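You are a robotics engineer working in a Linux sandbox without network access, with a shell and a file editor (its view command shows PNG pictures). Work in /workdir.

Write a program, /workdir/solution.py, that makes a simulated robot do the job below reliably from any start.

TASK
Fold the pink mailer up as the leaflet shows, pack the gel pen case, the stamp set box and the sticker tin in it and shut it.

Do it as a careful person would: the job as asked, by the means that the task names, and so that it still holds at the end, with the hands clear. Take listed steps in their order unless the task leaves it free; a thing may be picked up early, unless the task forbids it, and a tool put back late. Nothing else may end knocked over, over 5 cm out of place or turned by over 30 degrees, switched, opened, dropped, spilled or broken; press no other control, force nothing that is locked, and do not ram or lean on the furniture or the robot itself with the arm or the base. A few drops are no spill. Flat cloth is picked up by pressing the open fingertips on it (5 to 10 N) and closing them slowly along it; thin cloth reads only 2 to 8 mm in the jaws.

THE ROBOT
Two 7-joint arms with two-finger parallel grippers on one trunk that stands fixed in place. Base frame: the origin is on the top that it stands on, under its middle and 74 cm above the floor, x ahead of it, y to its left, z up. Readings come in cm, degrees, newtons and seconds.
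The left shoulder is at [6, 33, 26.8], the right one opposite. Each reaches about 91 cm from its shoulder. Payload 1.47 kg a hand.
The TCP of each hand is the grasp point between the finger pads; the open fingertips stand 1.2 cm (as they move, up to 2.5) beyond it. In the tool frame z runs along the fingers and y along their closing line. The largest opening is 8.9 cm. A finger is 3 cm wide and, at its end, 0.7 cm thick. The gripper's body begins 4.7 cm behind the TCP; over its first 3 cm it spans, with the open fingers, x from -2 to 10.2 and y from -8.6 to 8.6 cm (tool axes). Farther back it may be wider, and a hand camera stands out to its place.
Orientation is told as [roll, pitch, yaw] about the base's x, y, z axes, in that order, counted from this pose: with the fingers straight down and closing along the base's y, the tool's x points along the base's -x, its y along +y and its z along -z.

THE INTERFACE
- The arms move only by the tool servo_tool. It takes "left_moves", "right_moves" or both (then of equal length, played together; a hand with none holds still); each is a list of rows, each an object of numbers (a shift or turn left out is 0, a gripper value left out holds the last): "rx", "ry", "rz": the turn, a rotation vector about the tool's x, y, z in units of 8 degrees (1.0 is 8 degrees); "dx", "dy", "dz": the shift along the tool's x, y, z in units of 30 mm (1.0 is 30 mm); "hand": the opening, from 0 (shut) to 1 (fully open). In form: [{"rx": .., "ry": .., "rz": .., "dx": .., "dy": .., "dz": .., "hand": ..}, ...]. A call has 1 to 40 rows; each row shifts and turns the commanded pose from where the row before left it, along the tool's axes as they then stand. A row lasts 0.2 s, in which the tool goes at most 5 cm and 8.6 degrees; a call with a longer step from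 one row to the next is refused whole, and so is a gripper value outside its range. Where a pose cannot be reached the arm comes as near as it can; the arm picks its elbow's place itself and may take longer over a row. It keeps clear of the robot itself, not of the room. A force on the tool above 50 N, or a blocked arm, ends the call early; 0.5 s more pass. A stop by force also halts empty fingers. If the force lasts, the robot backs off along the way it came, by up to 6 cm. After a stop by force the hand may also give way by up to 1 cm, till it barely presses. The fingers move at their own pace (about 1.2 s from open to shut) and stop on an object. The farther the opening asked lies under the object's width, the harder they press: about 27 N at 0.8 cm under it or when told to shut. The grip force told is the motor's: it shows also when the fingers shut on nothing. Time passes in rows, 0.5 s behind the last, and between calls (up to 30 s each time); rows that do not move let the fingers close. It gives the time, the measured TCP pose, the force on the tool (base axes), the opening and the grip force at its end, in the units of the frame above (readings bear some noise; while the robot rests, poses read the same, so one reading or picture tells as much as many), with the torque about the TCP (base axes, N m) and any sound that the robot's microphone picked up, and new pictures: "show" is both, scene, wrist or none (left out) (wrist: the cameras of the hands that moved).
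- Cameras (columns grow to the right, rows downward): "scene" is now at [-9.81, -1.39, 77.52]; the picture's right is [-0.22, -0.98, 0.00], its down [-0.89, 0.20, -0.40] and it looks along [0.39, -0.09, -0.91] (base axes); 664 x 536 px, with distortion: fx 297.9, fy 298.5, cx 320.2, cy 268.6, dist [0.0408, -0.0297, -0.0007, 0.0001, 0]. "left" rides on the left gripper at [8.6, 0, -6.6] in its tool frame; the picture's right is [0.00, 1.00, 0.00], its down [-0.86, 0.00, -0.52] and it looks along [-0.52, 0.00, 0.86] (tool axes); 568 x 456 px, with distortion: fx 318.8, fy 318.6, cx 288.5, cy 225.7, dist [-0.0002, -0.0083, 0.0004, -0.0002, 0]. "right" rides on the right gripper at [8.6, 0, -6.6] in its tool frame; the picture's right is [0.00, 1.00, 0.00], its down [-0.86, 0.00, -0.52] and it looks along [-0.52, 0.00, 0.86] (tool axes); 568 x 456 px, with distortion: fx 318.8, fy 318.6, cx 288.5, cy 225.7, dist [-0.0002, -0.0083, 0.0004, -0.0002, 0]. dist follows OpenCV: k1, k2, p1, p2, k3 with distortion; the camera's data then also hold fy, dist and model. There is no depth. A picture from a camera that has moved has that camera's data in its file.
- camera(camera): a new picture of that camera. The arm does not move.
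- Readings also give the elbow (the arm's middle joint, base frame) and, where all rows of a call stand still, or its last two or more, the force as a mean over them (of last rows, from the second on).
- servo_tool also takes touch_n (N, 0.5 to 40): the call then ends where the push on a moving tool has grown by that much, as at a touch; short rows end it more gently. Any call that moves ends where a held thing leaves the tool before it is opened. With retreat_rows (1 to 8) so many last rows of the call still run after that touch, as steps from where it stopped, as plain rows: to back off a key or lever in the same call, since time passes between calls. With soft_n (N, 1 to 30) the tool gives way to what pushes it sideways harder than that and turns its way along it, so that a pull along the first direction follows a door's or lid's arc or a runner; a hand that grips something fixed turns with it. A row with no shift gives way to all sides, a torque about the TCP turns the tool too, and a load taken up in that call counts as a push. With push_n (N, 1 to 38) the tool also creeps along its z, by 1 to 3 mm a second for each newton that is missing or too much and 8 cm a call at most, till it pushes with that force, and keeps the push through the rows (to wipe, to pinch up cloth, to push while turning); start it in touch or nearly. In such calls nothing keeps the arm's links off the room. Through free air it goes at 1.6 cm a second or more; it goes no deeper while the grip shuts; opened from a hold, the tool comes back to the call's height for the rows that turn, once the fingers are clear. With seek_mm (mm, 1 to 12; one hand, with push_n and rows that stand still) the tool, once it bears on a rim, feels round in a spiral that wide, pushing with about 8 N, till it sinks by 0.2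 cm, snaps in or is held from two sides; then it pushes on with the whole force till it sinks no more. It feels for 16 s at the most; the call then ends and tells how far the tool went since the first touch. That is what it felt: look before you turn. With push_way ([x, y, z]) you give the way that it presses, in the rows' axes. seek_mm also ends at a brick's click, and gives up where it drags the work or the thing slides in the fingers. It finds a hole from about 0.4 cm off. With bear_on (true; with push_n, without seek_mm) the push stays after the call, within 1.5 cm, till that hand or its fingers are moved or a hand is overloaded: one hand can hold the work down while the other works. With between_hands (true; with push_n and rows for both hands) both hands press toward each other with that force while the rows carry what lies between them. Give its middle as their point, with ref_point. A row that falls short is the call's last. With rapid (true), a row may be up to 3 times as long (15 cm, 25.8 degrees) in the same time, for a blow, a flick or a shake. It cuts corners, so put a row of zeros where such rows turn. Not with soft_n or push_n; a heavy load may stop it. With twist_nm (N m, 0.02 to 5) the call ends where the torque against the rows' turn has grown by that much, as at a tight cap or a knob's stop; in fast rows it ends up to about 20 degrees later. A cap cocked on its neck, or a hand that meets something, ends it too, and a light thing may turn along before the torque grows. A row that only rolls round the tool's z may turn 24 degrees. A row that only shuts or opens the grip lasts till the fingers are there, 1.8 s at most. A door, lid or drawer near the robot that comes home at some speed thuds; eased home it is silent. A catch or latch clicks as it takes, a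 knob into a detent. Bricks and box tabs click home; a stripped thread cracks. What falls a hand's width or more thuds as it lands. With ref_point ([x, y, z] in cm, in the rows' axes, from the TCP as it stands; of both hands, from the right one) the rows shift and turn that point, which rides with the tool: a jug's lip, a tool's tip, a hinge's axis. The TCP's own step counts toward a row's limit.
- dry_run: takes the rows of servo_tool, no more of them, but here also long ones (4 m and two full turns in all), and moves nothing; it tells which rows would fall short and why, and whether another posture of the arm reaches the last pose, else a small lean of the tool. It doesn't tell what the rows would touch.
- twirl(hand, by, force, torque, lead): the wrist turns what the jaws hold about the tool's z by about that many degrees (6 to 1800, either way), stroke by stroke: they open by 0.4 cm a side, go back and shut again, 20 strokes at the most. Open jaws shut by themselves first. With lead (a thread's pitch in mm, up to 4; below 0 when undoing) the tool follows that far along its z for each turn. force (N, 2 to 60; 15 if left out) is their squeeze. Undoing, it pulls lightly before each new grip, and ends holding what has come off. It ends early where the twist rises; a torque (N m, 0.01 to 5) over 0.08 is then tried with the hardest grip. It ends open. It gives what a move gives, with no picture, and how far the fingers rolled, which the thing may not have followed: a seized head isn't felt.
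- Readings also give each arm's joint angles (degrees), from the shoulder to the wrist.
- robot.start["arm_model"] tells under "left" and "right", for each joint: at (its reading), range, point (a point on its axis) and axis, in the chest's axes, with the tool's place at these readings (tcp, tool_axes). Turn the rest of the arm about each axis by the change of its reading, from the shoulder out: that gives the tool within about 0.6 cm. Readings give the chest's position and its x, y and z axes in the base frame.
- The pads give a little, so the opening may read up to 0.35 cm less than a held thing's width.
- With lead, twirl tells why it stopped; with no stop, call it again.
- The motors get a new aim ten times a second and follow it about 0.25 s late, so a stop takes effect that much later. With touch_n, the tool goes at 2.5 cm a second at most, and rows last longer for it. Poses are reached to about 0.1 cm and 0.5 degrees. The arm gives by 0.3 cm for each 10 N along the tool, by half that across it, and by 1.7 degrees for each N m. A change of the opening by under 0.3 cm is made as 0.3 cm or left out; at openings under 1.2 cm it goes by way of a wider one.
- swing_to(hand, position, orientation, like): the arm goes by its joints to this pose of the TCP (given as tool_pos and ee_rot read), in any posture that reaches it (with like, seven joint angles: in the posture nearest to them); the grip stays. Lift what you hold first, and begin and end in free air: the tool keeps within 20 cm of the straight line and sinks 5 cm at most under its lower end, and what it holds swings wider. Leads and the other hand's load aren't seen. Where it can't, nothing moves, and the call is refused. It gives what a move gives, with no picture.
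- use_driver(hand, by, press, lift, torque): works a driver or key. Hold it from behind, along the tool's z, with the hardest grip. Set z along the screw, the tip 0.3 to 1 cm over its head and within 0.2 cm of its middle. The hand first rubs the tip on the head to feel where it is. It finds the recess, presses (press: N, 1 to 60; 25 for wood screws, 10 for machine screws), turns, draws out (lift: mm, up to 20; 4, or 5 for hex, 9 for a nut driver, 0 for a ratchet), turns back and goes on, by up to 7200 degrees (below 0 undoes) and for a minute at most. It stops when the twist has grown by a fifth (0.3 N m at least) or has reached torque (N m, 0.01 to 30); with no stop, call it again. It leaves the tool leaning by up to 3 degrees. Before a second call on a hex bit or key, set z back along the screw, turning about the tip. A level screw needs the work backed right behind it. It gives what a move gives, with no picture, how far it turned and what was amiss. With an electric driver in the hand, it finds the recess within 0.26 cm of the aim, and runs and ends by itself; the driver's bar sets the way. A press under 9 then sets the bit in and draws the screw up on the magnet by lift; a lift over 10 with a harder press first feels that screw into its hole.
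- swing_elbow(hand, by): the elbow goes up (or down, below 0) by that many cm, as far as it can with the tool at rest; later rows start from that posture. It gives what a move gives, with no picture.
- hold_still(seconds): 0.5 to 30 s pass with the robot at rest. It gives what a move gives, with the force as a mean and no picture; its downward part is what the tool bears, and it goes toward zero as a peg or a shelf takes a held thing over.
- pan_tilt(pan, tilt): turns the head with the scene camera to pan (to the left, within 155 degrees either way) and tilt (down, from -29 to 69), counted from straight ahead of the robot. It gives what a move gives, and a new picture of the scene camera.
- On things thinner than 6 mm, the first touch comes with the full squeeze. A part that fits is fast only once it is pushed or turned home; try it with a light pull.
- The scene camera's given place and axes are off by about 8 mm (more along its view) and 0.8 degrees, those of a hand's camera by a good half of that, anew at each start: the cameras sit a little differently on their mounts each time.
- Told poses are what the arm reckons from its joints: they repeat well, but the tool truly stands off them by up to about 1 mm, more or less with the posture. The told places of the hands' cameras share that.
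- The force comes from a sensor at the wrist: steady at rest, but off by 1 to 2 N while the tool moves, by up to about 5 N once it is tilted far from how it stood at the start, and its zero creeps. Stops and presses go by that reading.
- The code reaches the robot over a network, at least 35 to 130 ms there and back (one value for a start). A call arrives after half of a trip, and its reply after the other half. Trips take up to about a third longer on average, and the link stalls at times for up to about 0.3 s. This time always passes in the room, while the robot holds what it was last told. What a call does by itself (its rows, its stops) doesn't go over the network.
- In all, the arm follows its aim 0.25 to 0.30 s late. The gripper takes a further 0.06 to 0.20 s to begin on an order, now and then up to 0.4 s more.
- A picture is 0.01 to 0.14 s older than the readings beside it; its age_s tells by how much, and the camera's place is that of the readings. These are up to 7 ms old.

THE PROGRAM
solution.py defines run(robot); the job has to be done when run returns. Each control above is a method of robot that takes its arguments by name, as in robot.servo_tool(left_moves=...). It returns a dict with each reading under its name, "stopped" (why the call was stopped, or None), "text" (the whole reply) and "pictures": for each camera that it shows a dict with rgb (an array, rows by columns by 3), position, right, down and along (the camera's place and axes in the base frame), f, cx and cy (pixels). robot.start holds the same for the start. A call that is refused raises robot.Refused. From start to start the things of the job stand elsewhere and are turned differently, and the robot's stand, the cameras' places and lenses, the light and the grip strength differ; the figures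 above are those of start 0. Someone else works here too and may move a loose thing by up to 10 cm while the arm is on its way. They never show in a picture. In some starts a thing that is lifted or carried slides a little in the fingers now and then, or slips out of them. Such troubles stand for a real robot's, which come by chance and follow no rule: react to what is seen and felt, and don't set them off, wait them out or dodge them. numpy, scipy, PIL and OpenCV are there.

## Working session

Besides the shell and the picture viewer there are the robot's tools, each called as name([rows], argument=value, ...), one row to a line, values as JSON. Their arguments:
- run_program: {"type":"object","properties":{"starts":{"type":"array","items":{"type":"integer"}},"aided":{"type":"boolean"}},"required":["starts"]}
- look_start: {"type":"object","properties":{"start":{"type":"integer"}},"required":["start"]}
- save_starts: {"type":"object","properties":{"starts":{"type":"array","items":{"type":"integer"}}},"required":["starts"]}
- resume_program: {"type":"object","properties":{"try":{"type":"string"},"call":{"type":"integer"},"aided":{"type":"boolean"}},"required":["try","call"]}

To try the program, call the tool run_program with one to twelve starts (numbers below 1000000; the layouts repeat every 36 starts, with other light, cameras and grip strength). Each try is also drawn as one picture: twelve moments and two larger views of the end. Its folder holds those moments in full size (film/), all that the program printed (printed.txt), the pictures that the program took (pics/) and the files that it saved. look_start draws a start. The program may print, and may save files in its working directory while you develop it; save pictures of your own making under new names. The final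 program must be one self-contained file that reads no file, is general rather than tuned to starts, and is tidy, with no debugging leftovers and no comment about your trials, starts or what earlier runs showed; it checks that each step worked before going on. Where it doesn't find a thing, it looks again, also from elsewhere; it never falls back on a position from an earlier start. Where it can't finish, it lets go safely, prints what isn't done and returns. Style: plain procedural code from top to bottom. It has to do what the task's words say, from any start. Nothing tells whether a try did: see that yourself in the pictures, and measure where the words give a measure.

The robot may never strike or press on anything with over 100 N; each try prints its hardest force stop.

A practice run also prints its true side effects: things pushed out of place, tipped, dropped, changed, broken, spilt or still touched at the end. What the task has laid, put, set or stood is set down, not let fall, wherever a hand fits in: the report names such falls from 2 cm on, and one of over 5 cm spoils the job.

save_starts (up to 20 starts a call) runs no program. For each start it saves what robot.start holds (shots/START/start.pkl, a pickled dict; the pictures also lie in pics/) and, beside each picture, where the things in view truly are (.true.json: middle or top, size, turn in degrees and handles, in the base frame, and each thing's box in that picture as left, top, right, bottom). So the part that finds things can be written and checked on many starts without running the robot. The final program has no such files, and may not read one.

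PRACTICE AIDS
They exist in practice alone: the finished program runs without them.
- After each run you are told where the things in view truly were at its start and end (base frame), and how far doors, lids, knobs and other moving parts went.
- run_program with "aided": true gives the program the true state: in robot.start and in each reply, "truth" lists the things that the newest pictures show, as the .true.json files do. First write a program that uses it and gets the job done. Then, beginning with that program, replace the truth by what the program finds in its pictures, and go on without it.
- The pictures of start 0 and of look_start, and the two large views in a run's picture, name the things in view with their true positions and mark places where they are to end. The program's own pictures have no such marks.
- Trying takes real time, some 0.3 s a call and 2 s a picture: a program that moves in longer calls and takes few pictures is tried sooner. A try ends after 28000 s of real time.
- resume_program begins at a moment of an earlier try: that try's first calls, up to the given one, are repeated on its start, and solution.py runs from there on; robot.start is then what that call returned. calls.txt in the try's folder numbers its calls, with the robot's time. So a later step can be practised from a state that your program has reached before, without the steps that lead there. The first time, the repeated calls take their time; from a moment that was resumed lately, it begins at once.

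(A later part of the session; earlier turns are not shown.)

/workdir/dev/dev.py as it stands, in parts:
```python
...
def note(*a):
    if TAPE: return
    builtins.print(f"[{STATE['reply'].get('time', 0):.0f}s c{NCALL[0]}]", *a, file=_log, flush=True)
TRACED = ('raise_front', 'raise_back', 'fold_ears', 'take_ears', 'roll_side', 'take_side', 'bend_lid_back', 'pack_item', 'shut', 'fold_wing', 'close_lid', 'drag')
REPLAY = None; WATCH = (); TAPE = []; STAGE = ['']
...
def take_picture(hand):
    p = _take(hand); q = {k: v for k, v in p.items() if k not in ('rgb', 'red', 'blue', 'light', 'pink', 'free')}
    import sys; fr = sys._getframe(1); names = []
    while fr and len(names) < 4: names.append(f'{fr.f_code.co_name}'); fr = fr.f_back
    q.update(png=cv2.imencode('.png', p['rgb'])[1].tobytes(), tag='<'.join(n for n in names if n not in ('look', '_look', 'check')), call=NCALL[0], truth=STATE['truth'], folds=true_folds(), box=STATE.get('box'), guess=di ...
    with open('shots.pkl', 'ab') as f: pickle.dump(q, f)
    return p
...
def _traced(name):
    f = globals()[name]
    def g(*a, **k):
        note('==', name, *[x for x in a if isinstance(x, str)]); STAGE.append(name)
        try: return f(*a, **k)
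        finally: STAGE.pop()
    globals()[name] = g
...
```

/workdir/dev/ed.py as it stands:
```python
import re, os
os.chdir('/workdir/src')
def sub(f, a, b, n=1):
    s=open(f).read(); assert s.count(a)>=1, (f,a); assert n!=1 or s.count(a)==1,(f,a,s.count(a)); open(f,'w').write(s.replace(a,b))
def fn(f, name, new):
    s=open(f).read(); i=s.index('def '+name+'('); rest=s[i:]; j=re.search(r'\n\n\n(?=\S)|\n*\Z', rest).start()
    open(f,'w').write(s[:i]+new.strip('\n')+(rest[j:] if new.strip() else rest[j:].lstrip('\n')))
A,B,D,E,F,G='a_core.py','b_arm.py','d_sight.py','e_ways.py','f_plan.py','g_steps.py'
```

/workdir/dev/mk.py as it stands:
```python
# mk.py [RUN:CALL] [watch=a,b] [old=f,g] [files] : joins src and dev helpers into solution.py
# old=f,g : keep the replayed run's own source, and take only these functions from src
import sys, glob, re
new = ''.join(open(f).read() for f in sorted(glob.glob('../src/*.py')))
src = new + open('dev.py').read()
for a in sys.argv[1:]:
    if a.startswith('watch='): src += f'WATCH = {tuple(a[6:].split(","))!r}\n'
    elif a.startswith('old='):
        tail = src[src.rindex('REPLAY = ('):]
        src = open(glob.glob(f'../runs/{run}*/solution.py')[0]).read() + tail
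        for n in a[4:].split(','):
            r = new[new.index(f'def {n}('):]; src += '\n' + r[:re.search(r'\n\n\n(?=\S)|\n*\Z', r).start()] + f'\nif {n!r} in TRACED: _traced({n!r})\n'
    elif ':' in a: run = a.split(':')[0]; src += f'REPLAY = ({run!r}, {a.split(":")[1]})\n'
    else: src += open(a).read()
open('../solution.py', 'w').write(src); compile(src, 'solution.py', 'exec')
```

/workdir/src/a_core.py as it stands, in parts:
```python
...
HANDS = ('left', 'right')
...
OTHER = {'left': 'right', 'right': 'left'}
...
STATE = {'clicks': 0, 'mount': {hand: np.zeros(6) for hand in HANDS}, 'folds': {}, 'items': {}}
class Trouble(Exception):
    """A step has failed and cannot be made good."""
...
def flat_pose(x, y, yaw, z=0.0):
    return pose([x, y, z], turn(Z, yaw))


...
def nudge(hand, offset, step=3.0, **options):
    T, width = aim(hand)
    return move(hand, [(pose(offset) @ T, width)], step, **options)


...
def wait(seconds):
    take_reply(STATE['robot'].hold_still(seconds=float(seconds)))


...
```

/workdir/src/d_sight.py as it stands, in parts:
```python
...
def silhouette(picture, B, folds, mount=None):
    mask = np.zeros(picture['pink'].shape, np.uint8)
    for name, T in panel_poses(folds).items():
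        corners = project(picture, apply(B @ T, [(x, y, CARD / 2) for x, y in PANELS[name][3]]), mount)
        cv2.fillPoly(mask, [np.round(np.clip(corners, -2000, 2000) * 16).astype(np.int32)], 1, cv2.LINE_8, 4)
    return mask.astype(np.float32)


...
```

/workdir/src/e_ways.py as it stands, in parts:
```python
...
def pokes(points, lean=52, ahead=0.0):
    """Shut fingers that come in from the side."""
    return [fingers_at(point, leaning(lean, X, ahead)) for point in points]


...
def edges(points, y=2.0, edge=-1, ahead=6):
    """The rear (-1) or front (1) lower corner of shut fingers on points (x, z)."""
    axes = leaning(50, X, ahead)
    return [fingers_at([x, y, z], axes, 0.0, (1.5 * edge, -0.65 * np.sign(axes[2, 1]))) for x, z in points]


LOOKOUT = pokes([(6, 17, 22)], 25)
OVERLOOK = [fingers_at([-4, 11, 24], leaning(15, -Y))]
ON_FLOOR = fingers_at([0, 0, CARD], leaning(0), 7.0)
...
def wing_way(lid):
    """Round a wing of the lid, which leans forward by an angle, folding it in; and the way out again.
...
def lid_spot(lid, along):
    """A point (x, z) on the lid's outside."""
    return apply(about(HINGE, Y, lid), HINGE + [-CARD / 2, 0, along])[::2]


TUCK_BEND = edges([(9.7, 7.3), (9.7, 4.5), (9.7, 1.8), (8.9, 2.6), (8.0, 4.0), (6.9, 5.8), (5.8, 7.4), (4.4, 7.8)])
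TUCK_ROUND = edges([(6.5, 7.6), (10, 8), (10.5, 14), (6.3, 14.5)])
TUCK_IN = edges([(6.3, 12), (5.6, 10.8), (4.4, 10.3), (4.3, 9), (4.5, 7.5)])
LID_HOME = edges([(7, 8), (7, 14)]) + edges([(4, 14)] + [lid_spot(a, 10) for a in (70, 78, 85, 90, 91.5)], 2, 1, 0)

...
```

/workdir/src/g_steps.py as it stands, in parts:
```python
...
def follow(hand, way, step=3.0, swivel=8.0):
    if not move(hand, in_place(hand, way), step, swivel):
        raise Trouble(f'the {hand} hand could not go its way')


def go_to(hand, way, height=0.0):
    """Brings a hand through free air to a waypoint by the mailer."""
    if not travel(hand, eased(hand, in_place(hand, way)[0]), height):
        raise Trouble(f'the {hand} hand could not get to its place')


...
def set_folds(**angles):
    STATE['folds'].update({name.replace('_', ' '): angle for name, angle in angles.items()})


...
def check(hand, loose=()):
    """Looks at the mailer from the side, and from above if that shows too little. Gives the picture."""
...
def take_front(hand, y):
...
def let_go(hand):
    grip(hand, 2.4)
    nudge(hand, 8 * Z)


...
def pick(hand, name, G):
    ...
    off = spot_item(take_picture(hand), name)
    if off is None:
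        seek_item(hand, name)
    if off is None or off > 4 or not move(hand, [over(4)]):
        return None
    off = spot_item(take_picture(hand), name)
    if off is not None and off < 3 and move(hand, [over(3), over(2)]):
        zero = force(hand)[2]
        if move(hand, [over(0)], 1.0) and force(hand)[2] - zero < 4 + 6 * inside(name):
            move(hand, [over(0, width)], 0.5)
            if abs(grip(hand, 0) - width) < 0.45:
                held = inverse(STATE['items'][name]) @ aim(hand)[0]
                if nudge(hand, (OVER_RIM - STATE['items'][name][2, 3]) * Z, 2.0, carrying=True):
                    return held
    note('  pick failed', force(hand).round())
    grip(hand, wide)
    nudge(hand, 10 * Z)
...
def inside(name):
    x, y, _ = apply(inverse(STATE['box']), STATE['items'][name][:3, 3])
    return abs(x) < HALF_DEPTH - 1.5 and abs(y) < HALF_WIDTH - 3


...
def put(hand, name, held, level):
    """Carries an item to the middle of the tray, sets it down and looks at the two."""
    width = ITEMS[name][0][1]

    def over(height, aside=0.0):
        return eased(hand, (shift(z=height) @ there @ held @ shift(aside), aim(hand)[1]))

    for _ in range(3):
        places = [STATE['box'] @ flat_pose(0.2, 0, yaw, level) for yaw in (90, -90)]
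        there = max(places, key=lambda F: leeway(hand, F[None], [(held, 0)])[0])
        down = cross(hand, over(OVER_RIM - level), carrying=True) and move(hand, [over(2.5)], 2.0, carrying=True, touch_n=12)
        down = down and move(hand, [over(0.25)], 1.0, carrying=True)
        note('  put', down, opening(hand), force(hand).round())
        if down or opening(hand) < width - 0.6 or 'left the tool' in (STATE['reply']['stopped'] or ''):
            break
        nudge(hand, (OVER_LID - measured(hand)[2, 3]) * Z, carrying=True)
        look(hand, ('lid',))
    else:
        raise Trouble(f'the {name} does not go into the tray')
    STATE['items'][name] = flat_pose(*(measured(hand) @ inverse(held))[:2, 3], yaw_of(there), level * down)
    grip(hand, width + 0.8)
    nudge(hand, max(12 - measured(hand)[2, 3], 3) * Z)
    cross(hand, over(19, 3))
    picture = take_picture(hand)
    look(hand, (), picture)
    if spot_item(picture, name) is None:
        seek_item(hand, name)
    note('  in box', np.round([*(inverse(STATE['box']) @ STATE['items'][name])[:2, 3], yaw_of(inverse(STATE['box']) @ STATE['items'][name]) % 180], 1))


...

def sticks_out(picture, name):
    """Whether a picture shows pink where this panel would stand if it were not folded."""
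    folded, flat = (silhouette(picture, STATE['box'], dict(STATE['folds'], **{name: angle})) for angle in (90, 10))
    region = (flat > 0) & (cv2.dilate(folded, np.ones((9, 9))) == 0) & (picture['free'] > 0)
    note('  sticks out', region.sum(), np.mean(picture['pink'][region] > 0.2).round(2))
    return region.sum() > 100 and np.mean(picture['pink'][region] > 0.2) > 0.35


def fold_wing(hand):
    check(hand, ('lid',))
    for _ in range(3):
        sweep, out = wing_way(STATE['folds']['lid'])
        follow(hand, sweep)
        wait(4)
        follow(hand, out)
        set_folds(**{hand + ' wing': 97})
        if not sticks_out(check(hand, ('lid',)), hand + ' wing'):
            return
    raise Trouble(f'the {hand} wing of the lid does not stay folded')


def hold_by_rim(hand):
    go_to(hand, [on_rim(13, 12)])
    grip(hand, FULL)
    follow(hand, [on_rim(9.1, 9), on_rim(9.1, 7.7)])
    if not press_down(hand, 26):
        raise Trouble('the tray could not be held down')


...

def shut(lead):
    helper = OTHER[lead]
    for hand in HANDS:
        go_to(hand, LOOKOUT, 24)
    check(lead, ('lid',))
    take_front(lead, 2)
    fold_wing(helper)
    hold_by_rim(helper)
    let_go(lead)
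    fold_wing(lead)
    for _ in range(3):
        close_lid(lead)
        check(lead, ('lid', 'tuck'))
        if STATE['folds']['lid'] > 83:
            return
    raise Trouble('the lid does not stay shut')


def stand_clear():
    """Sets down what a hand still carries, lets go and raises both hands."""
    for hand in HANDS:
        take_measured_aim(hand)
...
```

```bash
cd /workdir; cat runs/070*/log.txt | sed 's/back=[0-9.]* //; s/front=[0-9.]* //; s/l[it]=[0-9]* //g; s/r[it]=[0-9]* \?//g; s/ L(.*F [-0-9 ]*) R/ R/' | cut -c1-150
```

```text
--- live 224 400.5 400.6
[400s c224] look r ok 0.94 moved(0.3 -0.1 1) lid=-25 | true (-0.1 -0.0 z0.2 y0 t0) lid=-22
[400s c224]   sticks out 17 0.0
[400s c224] == close_lid right
[420s c226]   R(-1.4 -18.6 16.84 w0.0 F 0 -0 0) (-0.1 -0.0 z0.2 y0 t0) lid=-22 rw=100
[421s c228]   R(-13.4 -18.7 14.50 w0.0 F 0 -0 0) (-0.1 -0.0 z0.2 y0 t0) lid=-22 rw=100
[423s c230]   R(-13.5 -5.7 14.46 w0.0 F -0 -0 0) (-0.1 -0.0 z0.2 y0 t0) lid=-22 rw=100
[424s c232]   R(-11.4 -5.6 15.89 w0.0 F -0 -1 0) (-0.1 -0.0 z0.2 y0 t0) lid=-17 rw=100
[425s c234]   R(-9.0 -5.6 16.64 w0.0 F -1 -1 -0) (-0.1 -0.0 z0.2 y0 t0) lid=-8 rw=100
[426s c236]   R(-6.5 -5.6 16.80 w0.0 F -1 0 -0) (-0.1 -0.0 z0.2 y0 t0) lid=4 rw=100
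[427s c238]   R(-4.1 -5.6 16.30 w0.0 F -2 0 -0) (-0.1 -0.0 z0.2 y0 t0) lid=19 rw=100
[428s c240]   R(-2.0 -5.6 15.20 w0.0 F -2 -1 1) (-0.0 -0.0 z0.2 y0 t0) lid=33 rw=100
[429s c242]   R(-0.0 -5.6 13.57 w0.0 F -1 -0 2) (-0.0 -0.0 z0.2 y0 t0) lid=48 
[430s c244]   R(1.3 -5.7 11.54 w0.0 F -1 -1 2) (-0.0 -0.0 z0.2 y0 t0) lid=63 
[431s c246]   R(2.1 -5.7 9.17 w0.0 F 0 -0 2) (-0.0 -0.0 z0.2 y0 t0) lw=94 lid=78 
[432s c248]   R(2.1 -5.7 9.16 w0.0 F 0 0 2) (-0.0 -0.0 z0.2 y0 t0) lw=94 lid=78 
[433s c250]   R(2.3 -5.7 7.70 w0.0 F -0 -1 2) (-0.0 -0.0 z0.2 y0 t0) lw=94 lid=87 
[442s c253]   R(10.5 -1.6 7.50 w0.0 F -0 -0 1) (-0.0 -0.0 z0.2 y0 t0) lw=94 lid=88 
[443s c255]   R(11.3 -1.7 7.54 w0.0 F -1 -0 1) (-0.0 -0.0 z0.2 y0 t0) lw=94 lid=88 
[444s c257]   R(11.4 -1.6 4.99 w0.0 F -0 -0 5) (-0.0 -0.0 z0.2 y0 t0) lw=94 lid=87 tuck=30
[445s c259]   R(11.5 -1.7 2.07 w0.0 F 3 -0 1) (-0.0 -0.0 z0.2 y0 t0) lw=94 lid=88 tuck=40
[446s c261]   R(11.0 -1.8 2.89 w0.0 F 6 -1 0) (-0.1 -0.0 z0.2 y-1 t0) lw=94 lid=87 tuck=44
[447s c263]   R(9.9 -1.9 4.26 w0.0 F 4 -2 0) (-0.2 -0.0 z0.2 y-1 t0) lw=94 lid=77 tuck=62
[448s c265]   R(8.8 -1.8 6.08 w0.0 F 4 -2 1) (-0.2 -0.0 z0.2 y-1 t0) lw=94 lid=64 tuck=78
[450s c267]   R(7.6 -1.7 7.73 w0.0 F 3 -1 1) (-0.2 -0.0 z0.2 y-1 t0) lw=94 lid=54 tuck=89
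[450s c269]   R(6.1 -1.7 8.12 w0.0 F 3 0 1) (-0.2 -0.0 z0.2 y-1 t0) lw=94 lid=47 tuck=103
[454s c272]   R(8.2 -1.6 7.89 w0.0 F 1 0 1) (-0.2 -0.0 z0.2 y-1 t0) lw=94 lid=51 tuck=82
[455s c274]   R(11.6 -1.6 8.23 w0.0 F -0 0 0) (-0.2 -0.0 z0.2 y-1 t0) lw=94 lid=53 tuck=57
[457s c276]   R(12.2 -1.6 14.29 w0.0 F -0 0 0) (-0.2 -0.0 z0.2 y-1 t0) lw=94 lid=53 tuck=57
[458s c278]   R(8.0 -1.7 14.74 w0.0 F 0 -0 0) (-0.2 -0.0 z0.2 y-1 t0) lw=94 lid=53 tuck=57
[459s c280]   R(8.0 -1.6 12.27 w0.0 F 0 -0 0) (-0.2 -0.0 z0.2 y-1 t0) lw=94 lid=55 tuck=57
[460s c282]   R(7.3 -1.6 11.11 w0.0 F 2 -0 1) (-0.2 -0.0 z0.2 y-1 t0) lw=94 lid=58 tuck=73
[461s c284]   R(6.2 -1.6 10.62 w0.0 F 3 0 1) (-0.2 -0.0 z0.2 y-1 t0) lw=94 lid=58 tuck=93
[462s c286]   R(6.2 -1.7 9.54 w0.0 F 4 0 6) (-0.2 -0.0 z0.2 y-1 t0) lw=94 lid=62 tuck=98
[463s c288]   R(6.6 -1.7 8.22 w0.0 F 7 -0 9) (-0.2 -0.0 z0.2 y-1 t0) lw=94 lid=62 tuck=98
[464s c290]   R(8.7 -1.6 8.25 w0.0 F 1 -0 1) (-0.2 -0.0 z0.2 y-1 t0) lw=94 lid=64 tuck=78
[465s c292]   R(8.7 -1.6 14.34 w0.0 F -0 0 1) (-0.2 -0.0 z0.2 y-1 t0) lw=94 lid=55 tuck=57
[466s c294]   R(2.7 -1.7 14.43 w0.0 F 0 -0 0) (-0.2 -0.0 z0.2 y-1 t0) lw=94 lid=55 tuck=57
[468s c296]   R(2.1 -1.7 10.85 w0.0 F -0 -0 1) (-0.2 -0.0 z0.2 y-1 t0) lw=94 lid=70 tuck=56
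[469s c298]   R(2.6 -1.6 9.63 w0.0 F -0 -0 1) (-0.2 -0.0 z0.2 y-1 t0) lw=94 lid=76 tuck=56
[470s c300]   R(2.8 -1.6 8.40 w0.0 F -1 -1 1) (-0.2 -0.0 z0.2 y-1 t0) lw=94 lid=83 tuck=56
[470s c302]   R(2.9 -1.6 7.75 w0.0 F -3 -0 11) (-0.2 -0.0 z0.2 y-1 t0) lw=94 lid=87 tuck=46
[471s c304]   R(2.8 -1.7 7.70 w0.0 F -6 -0 17) (-0.2 -0.0 z0.2 y-1 t0) lw=94 lid=87 tuck=41
[479s c307]   R(2.8 -1.6 13.23 w0.0 F -0 -0 0) (-0.2 -0.0 z0.2 y-1 t0) lw=94 lid=57 tuck=45
[480s c309] look r ok 0.77 moved(0.0 -0.1 -2) lid=90 tuck=90 | true (-0.3 0.1 z0.2 y1 t0) lid=55 tuck=45 
[482s c310] stopped: stopped in row 3 (left hand): the held thing left the tool; the commanded pose is now the measured one
```

```bash
cd /workdir/dev; cat v1.py; python3 v1.py 069_start8:209 069_start8:224 069_start8:237 055:275
```

```text
from off import *
ims=[]
for a in sys.argv[1:]:
    run,c=a.split(':'); s=next(s for s in load(run) if s['call']==int(c)); STATE['mount']=s['mount']; p=old(s); B=tbox(s)
    B,folds,_,share=fit_mailer([p],B,s['folds']); print(a,round(share,2),len(outline(p,B,folds)[0]),err(B,tbox(s)),'pink',np.median(p['pink'][silhouette(p,B,folds)*p['free']>0]).round(2))
    ims.append(overlay(p,B,folds))
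sheet(ims,3 if len(ims)>4 else 2,0.85)
069_start8:209 0.6 138 ( 0.11  0.08 -0.0) pink 0.52
069_start8:224 0.52 190 ( 0.14  0.10  0.0) pink 0.51
069_start8:237 0.71 231 ( 0.08  0.07 -0.2) pink 0.45
055:275 0.63 261 ( 0.18 -0.04  0.5) pink 0.47
```

View /workdir/v/a.png

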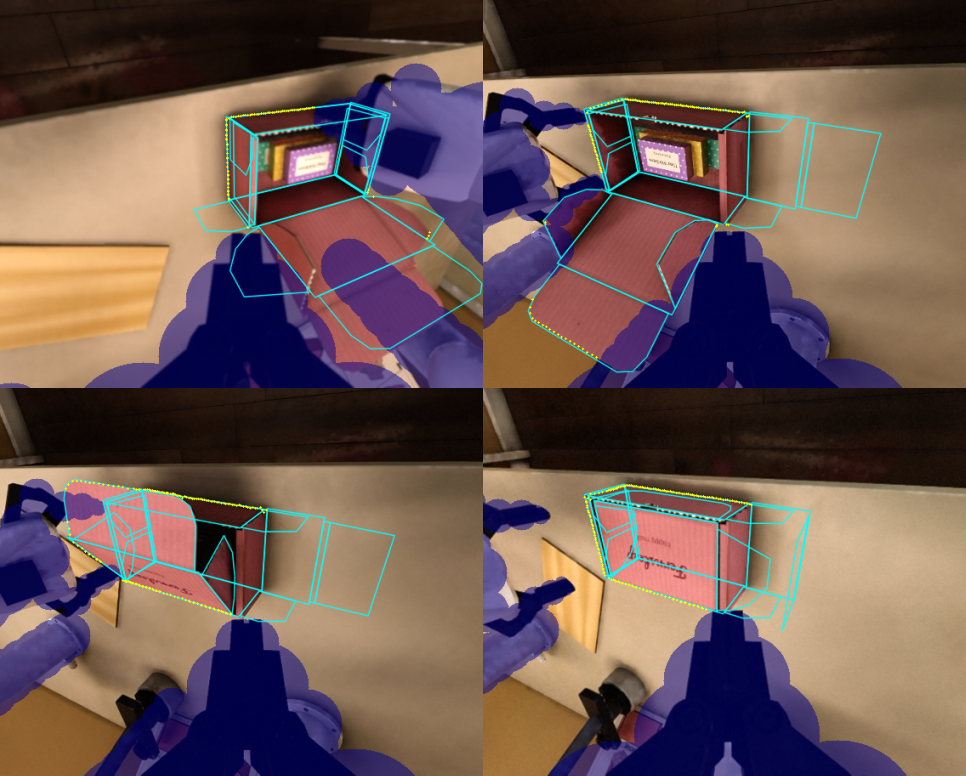

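```bash
cd /workdir/dev; python3 - <<'EOF'
exec(open('/workdir/dev/ed.py').read())
sub(E,"TUCK_IN = edges([(6.3, 12), (5.6, 10.8), (4.4, 10.3), (4.3, 9), (4.5, 7.5)])","TUCK_IN = edges([(6.3, 12), (5.6, 10.9), (4.5, 10.6), (3.5, 10.6), (3.6, 9.6), (4.1, 8.4), (4.5, 7.5)])")
sub(E,"OVERLOOK = [","WING_VIEW, LID_VIEW = pokes([(-6, 21, 19)], 42), pokes([(0, 22, 15)], 50)\nOVERLOOK = [")
fn(G,'sticks_out','''
def sticks_out(picture, angles):
    """Whether a picture shows pink where the mailer would reach with some creases at these angles, but should not."""
    wanted, other = (silhouette(picture, STATE['box'], dict(STATE['folds'], **changes)) for changes in ({}, angles))
    region = (other > 0) & (cv2.dilate(wanted, np.ones((11, 11))) == 0) & (picture['free'] > 0)
    note('  sticks out', region.sum(), np.sum(picture['pink'][region] > 0.2))
    return np.sum(picture['pink'][region] > 0.2) > 0.35 * max(region.sum(), 200)
''')
fn(G,'fold_wing','''
def fold_wing(hand):
    for _ in range(3):
        check(hand, ('lid',))
        sweep, out = wing_way(STATE['folds']['lid'])
        follow(hand, sweep)
        wait(4)
        follow(hand, out + pokes([(0, 21, 17)], 42) + WING_VIEW)
        set_folds(**{hand + ' wing': 97})
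        if not sticks_out(take_picture(hand), {hand + ' wing': 25}):
            return
    raise Trouble(f'the {hand} wing of the lid does not stay folded')
''')
fn(G,'close_lid','''
def tuck_flap(hand):
    """Pushes the lid down, bends its flap and leads that behind the front wall."""
    start = STATE['folds']['lid']
    behind = lid_spot(start - 15, 9.5)
    follow(hand, edges([behind], 19, 1, 0) + edges([behind], 6, 1, 0))
    follow(hand, edges([lid_spot(a, 9.5) for a in (*np.arange(start, 80, 15), 80, 89)], 6, 1, 0), 2.0)
    wait(6)
    follow(hand, edges([(8.9, 7.2)]) + TUCK_BEND, 1.0)
    wait(2)
    follow(hand, TUCK_ROUND, 2.0)
    follow(hand, TUCK_IN, 1.0)
    follow(hand, edges([(7, 8), (7, 14)]))


def press_lid(hand):
    """Presses the lid home and tells whether it stays there."""
    follow(hand, edges([(4, 15)], 2, 1, 0))
    follow(hand, LID_HOME, 1.0)
    wait(6)
    nudge(hand, 8 * Z)
    set_folds(lid=90, tuck=90)
    follow(hand, LID_VIEW)
    picture = take_picture(hand)
    return not any(sticks_out(picture, angles) for angles in ({'lid': 55, 'tuck': 50}, {'lid': 74}))
''')
sub(E,"LID_HOME = edges([(7, 8), (7, 14)]) + edges([(4, 14)] + [lid_spot(a, 10) for a in (70, 78, 85, 90, 91.5)], 2, 1, 0)","LID_HOME = edges([lid_spot(a, 10) for a in (58, 70, 78, 85, 90, 91.5)], 2, 1, 0)")
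fn(G,'shut','''
def shut(lead):
    helper = OTHER[lead]
    for hand in HANDS:
        go_to(hand, LOOKOUT, 24)
    check(lead, ('lid',))
    take_front(lead, 2)
    fold_wing(helper)
    hold_by_rim(helper)
    let_go(lead)
    fold_wing(lead)
    check(lead, ('lid',))
    for _ in range(4):
        if STATE['folds'].get('tuck', 0) < 80:
            tuck_flap(lead)
        if press_lid(lead):
            return
        set_folds(lid=58, tuck=55)
        check(lead, ('tuck', 'lid'))
    raise Trouble('the lid does not stay shut')
''')
sub(G,"flat_pose(0.2, 0, yaw, level)","flat_pose(1.2 - 0.3 * level, 0, yaw, level)")
sub(G,"Carries an item to the middle of the tray, sets it down and looks at the two.","Carries an item to the tray, sets it down and looks at the two. The deeper the hand goes, the farther it keeps from the lid.")
sub(G,"< 4 + 6 * inside(name)","< 4 + 20 * inside(name)")
sub('../dev/dev.py',"'close_lid'","'tuck_flap', 'press_lid'")
EOF
cd /workdir/dev; cat > x4.py <<'EOF'

def shut(lead):
    helper = OTHER[lead]
    for hand in HANDS:
        go_to(hand, LOOKOUT, 24)
    check(lead, ('lid',))
    take_front(lead, 2)
    old_wing(helper)
    hold_by_rim(helper)
    let_go(lead)
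    old_wing(lead)
    follow(lead, WING_VIEW); p = take_picture(lead); note(sticks_out(p, {lead + ' wing': 25})); check(lead, ('lid',))
    for _ in range(4):
        if STATE['folds'].get('tuck', 0) < 80:
            tuck_flap(lead)
        if press_lid(lead):
            return
        set_folds(lid=58, tuck=55)
        check(lead, ('tuck', 'lid'))
    raise Trouble('the lid does not stay shut')
def old_wing(hand):
    check(hand, ('lid',))
    sweep, out = wing_way(STATE['folds']['lid'])
    follow(hand, sweep); wait(4); follow(hand, out)
    set_folds(**{hand + ' wing': 97}); check(hand, ('lid',))
EOF
python3 - <<'EOF'
import re
s=open('/workdir/src/e_ways.py').read()
open('/workdir/dev/x4.py','a').write('\n'.join(l for l in s.splitlines() if re.match('(TUCK_|LID_HOME|WING_VIEW)',l)).replace('LID_HOME','LID_HOME')+"\nTRACED += ('tuck_flap', 'press_lid'); _traced('tuck_flap'); _traced('press_lid')\n")
EOF
python3 mk.py 069_start8:224 watch=tuck_flap,press_lid old=sticks_out,tuck_flap,press_lid x4.py
```

```text
(no output)
```

resume_program(try="069_start8", call=224, aided=true)

```text
start 8: the program ran to its end; ended at 491 s after 97 calls; force stops 0; side effects: none; picture: runs/071_start8/film.png
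truly, at the start (base frame, cm): pink mailer middle [29.1, -21.7, 0.2], turned 73.0 degrees; gel pen case middle [24.7, 10.6, 1.4], turned 154.0 degrees; pink mailer inside top [28.8, -21.6, 0.3], turned 73.0 degrees; stamp set box middle [28.4, 18.3, 1.5], turned 154.0 degrees; sticker tin middle [32.1, 25.9, 1.4], turned 154.0 degrees; order board middle [28.4, 18.3, 0.3], turned 154.0 degrees; pink mailer right inner wall middle [35.0, -2.4, 0.2], turned to 0.0 degrees (shut 90.0, open 0.0); pink mailer right wall top middle [34.0, -5.8, 0.2], turned to 0.0 degrees (shut 90.0, open 0.0); pink mailer front wall middle [37.8, -24.4, 0.2], turned to 0.0 degrees (shut 90.0, open 0.0); pink mailer right front ear middle [41.1, -13.1, 0.2], turned to -0.0 degrees (shut 90.0, open 0.0); pink mailer right outer wall middle [32.9, -9.3, 0.2], turned to -0.0 degrees (shut 90.0, open 0.0); pink mailer back wall middle [20.4, -19.1, 0.2], turned to -0.0 degrees (shut 90.0, open 0.0); pink mailer right back ear middle [24.0, -7.8, 0.2], turned to 0.0 degrees (shut 90.0, open 0.0); pink mailer left front ear middle [34.3, -35.6, 0.2], turned to -0.0 degrees (shut 90.0, open 0.0); pink mailer left outer wall middle [25.4, -34.1, 0.2], turned to -0.0 degrees (shut 90.0, open 0.0); pink mailer left back ear middle [17.1, -30.4, 0.2], turned to 0.0 degrees (shut 90.0, open 0.0)
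truly, at the end (base frame, cm): sticker tin middle [39.4, -16.4, 4.4], turned 85.0 degrees; pink mailer right wall top middle [40.2, -7.2, 6.9], turned to 84.4 degrees (shut 90.0, open 0.0); pink mailer right lid wing middle [39.9, -8.2, 4.2], turned to 94.4 degrees (shut 90.0, open 0.0); pink mailer right inner wall middle [40.1, -7.6, 3.6], turned to 95.0 degrees (shut 90.0, open 0.0); pink mailer right outer wall middle [40.2, -6.9, 3.5], turned to 89.6 degrees (shut 90.0, open 0.0); pink mailer lid middle [39.1, -16.4, 6.7], turned to 91.4 degrees (shut 90.0, open 0.0); pink mailer left wall top middle [38.4, -25.7, 6.9], turned to 84.3 degrees (shut 90.0, open 0.0); pink mailer tuck flap middle [44.7, -17.0, 3.5], turned to 88.1 degrees (shut 90.0, open 0.0); pink mailer front wall middle [45.0, -17.0, 3.5], turned to 89.5 degrees (shut 90.0, open 0.0); pink mailer back wall middle [33.6, -15.9, 3.5], turned to 90.1 degrees (shut 90.0, open 0.0); pink mailer left outer wall middle [38.4, -26.0, 3.5], turned to 89.6 degrees (shut 90.0, open 0.0); pink mailer left inner wall middle [38.4, -25.3, 3.6], turned to 95.1 degrees (shut 90.0, open 0.0); pink mailer left lid wing middle [38.3, -24.4, 4.3], turned to 99.3 degrees (shut 90.0, open 0.0); pink mailer left front ear middle [41.6, -26.0, 3.4], turned to 89.5 degrees (shut 90.0, open 0.0); pink mailer left back ear middle [35.2, -25.4, 3.4], turned to 89.5 degrees (shut 90.0, open 0.0); order board middle [28.4, 18.3, 0.3], turned 154.0 degrees
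truly, parts that move: pink mailer right inner wall turns from 90 (shut) to 0 (open) degrees: 0 at the start, 0 to 95.2 on the way, 95 at the end; pink mailer right wall top turns from 90 (shut) to 0 (open) degrees: 0 at the start, 0 to 84.4 on the way, 84.4 at the end; pink mailer front wall turns from 90 (shut) to 0 (open) degrees: 0 at the start, 0 to 91 on the way, 89.5 at the end; pink mailer right front ear turns from 90 (shut) to 0 (open) degrees: -0 at the start, -0 to 90.2 on the way, 90.2 at the end; pink mailer right outer wall turns from 90 (shut) to 0 (open) degrees: -0 at the start, -0 to 90.4 on the way, 89.6 at the end; pink mailer back wall turns from 90 (shut) to 0 (open) degrees: -0 at the start, -0 to 91.1 on the way, 90.1 at the end; pink mailer right back ear turns from 90 (shut) to 0 (open) degrees: 0 at the start, 0 to 90.2 on the way, 90.2 at the end; pink mailer left front ear turns from 90 (shut) to 0 (open) degrees: -0 at the start, -0 to 89.5 on the way, 89.5 at the end
Done: the mailer is folded, packed and shut.
```

```bash
cd /workdir; cat > dev/lw.sh <<'EOF'
cat /workdir/runs/$1*/log.txt | sed 's/back=[0-9.]* //; s/front=[0-9.]* //; s/l[it]=[0-9]* //g; s/r[it]=[0-9]* \?//g; s/ L(.*F [-0-9 ]*) R/ R/; s/ w0.0//; s/ z0.2//; s/^\[[0-9]*s /[/' | cut -c1-150
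EOF
sh dev/lw.sh 071 | sed '6,22d' | head -45
```

```text
--- live 224 400.5 400.6
[c224] look r ok 0.94 moved(0.3 -0.1 1) lid=-25 | true (-0.1 -0.0 y0 t0) lid=-22
[c226]   sticks out 1699 0
[c226] False
[c228] look r ok 0.94 moved(-0.0 0.0 -0) lid=-26 | true (-0.1 -0.0 y0 t0) lid=-22 
[c263]   R(10.9 -1.9 2.87 F 6 -2 -0) (-0.2 -0.0 y-1 t0) lw=94 lid=87 tuck=44
[c265]   R(9.9 -1.9 4.23 F 4 -2 1) (-0.2 -0.0 y-1 t0) lw=94 lid=77 tuck=62
[c267]   R(8.7 -1.8 6.14 F 3 -2 1) (-0.2 -0.0 y-1 t0) lw=94 lid=64 tuck=79
[c269]   R(7.6 -1.8 7.61 F 2 -1 1) (-0.2 -0.0 y-1 t0) lw=94 lid=55 tuck=89
[c271]   R(6.1 -1.7 8.09 F 2 -1 1) (-0.2 -0.0 y-1 t0) lw=94 lid=48 tuck=103
[c274]   R(8.1 -1.7 7.90 F 1 -0 1) (-0.2 -0.0 y-1 t0) lw=94 lid=51 tuck=82
[c276]   R(11.6 -1.6 8.21 F -0 0 0) (-0.2 -0.0 y-1 t0) lw=94 lid=53 tuck=57
[c278]   R(12.0 -1.6 14.31 F -0 -0 0) (-0.2 -0.0 y-1 t0) lw=94 lid=53 tuck=57
[c280]   R(7.9 -1.7 14.78 F -0 -0 0) (-0.2 -0.0 y-1 t0) lw=94 lid=53 tuck=57
[c282]   R(7.9 -1.7 12.29 F 0 -0 1) (-0.2 -0.0 y-1 t0) lw=94 lid=55 tuck=58
[c284]   R(7.3 -1.7 11.25 F 2 -0 1) (-0.2 -0.0 y-1 t0) lw=94 lid=57 tuck=72
[c286]   R(6.3 -1.7 10.91 F 3 0 2) (-0.2 -0.0 y-1 t0) lw=94 lid=57 tuck=90
[c288]   R(5.3 -1.7 10.96 F 4 -0 2) (-0.2 -0.0 y-1 t0) lw=94 lid=55 tuck=104
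[c290]   R(5.3 -1.7 9.97 F 4 0 2) (-0.2 -0.0 y-1 t0) lw=94 lid=60 tuck=109
[c292]   R(5.8 -1.7 8.71 F 3 0 1) (-0.2 -0.0 y-1 t0) lw=94 lid=67 tuck=107
[c294]   R(6.2 -1.7 7.82 F 2 1 2) (-0.2 -0.0 y-1 t0) lw=94 lid=72 tuck=103
[c296]   R(8.5 -1.6 8.28 F -0 -0 1) (-0.2 -0.0 y-1 t0) lw=94 lid=71 tuck=102
[c298]   R(8.6 -1.7 14.32 F -0 -0 0) (-0.2 -0.0 y-1 t0) lw=94 lid=71 tuck=102
[c298] == press_lid right
[c300]   R(2.6 -1.7 15.44 F -0 -0 0) (-0.2 -0.0 y-1 t0) lw=94 lid=71 tuck=102
[c302]   R(1.2 -1.6 12.75 F -0 -0 1) (-0.2 -0.0 y-1 t0) lw=94 lid=71 tuck=102
[c304]   R(2.1 -1.7 10.89 F -1 0 1) (-0.2 -0.0 y-1 t0) lw=94 lid=71 tuck=102
[c306]   R(2.5 -1.7 9.55 F -0 -1 1) (-0.2 -0.0 y-1 t0) lw=94 lid=78 tuck=99
[c308]   R(2.7 -1.7 8.35 F -1 -0 1) (-0.2 -0.0 y-1 t0) lw=94 lid=85 tuck=94
[c310]   R(2.8 -1.7 7.48 F 0 0 2) (-0.2 -0.0 y-1 t0) lw=94 lid=90 tuck=90
[c312]   R(2.8 -1.7 7.26 F 0 0 1) (-0.2 -0.0 y-1 t0) lw=94 lid=91 tuck=88
[c315]   R(2.8 -1.7 15.20 F -0 -0 0) (-0.2 -0.0 y-1 t0) lw=94 lid=91 tuck=88
[c317]   R(0.1 -22.1 14.92 F -0 0 0) (-0.2 -0.0 y-1 t0) lw=94 
[c318]   sticks out 3859 0
[c318]   sticks out 663 0
[c319] stopped: stopped in row 3 (left hand): the held thing left the tool; the commanded pose is now the measured one
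```

```bash
cd /workdir/dev; python3 - <<'EOF'
exec(open('/workdir/dev/ed.py').read())
sub(E,"(4.5, 10.6), (3.5, 10.6), (3.6, 9.6), (4.1, 8.4), (4.5, 7.5)","(4.5, 10.6), (3.1, 10.7), (3.3, 9.6), (3.8, 8.4), (4.3, 7.5)")
EOF
cd /workdir/dev; python3 mk.py; python3 mock.py 4 9 2>&1 | tail; cat sm.py
```

```text
4 ( 26 -30   4) -> ( 32 -35  -8) 412s rrr 000000000 raise_front.lift_front - hands -3; raise_back.tip_floor l col -0 []
9 ( 40 -24   7) -> ( 29 -49  -5) 432s rrr 000000000 raise_front.lift_front - hands -3; slide l col -2; fold_ears l col -1;  l col -4 []
import sys,glob,re
for a in sys.argv[1:]:
  for d in sorted(glob.glob(f'/workdir/runs/{a}*')):
    L=open(d+'/log.txt').read().replace('np.float64','').replace('array','').splitlines(); print('#',d[14:],L[-1].split(']')[0]+']',open(d+'/printed.txt').read().strip()[-300:])
    for k,l in enumerate(L):
        show=re.search(r'stopped|short|BAD|TROUBLE|failed|not seen|refused|no posture|elbow|put False|again',l) or ('] lead' in l and (l.count('[')>3 or int(l.split()[4])>10))
        m=re.search(r'look \w ok ([\d.]+) moved\((\S+) (\S+) (\S+)\).*true \((\S+) (\S+) z(\S+) y(\S+) t(\S+)\)',l)
        if m:
            s,dx,dy,dr,x,y,z,r,t=map(float,m.groups())
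            show=show or s<0.65 or max(abs(dx),abs(dy))>1.5 or abs(dr)>4 or (k>5 and (max(abs(x),abs(y))>0.45 or abs(r)>2)) or z>0.6
            if 'pressed' in L[k-1]: l=L[k-1].split(']')[1]+' '+l.split('t'+m.group(9)+')')[1]; show=1
            elif k==len(L)-1: show=1
        if ' side ' in l: l+=L[k+1].split(']')[1]; show=not re.search(r'width (0\.[89]|1\.0).*clicks 2$',l)
        if 'sticks out' in l and float(l.split()[-1])>0.15: show=1
        if show: print('  ',re.sub(r'; the commanded.*|\(the readings.*','',l)[:260])
```

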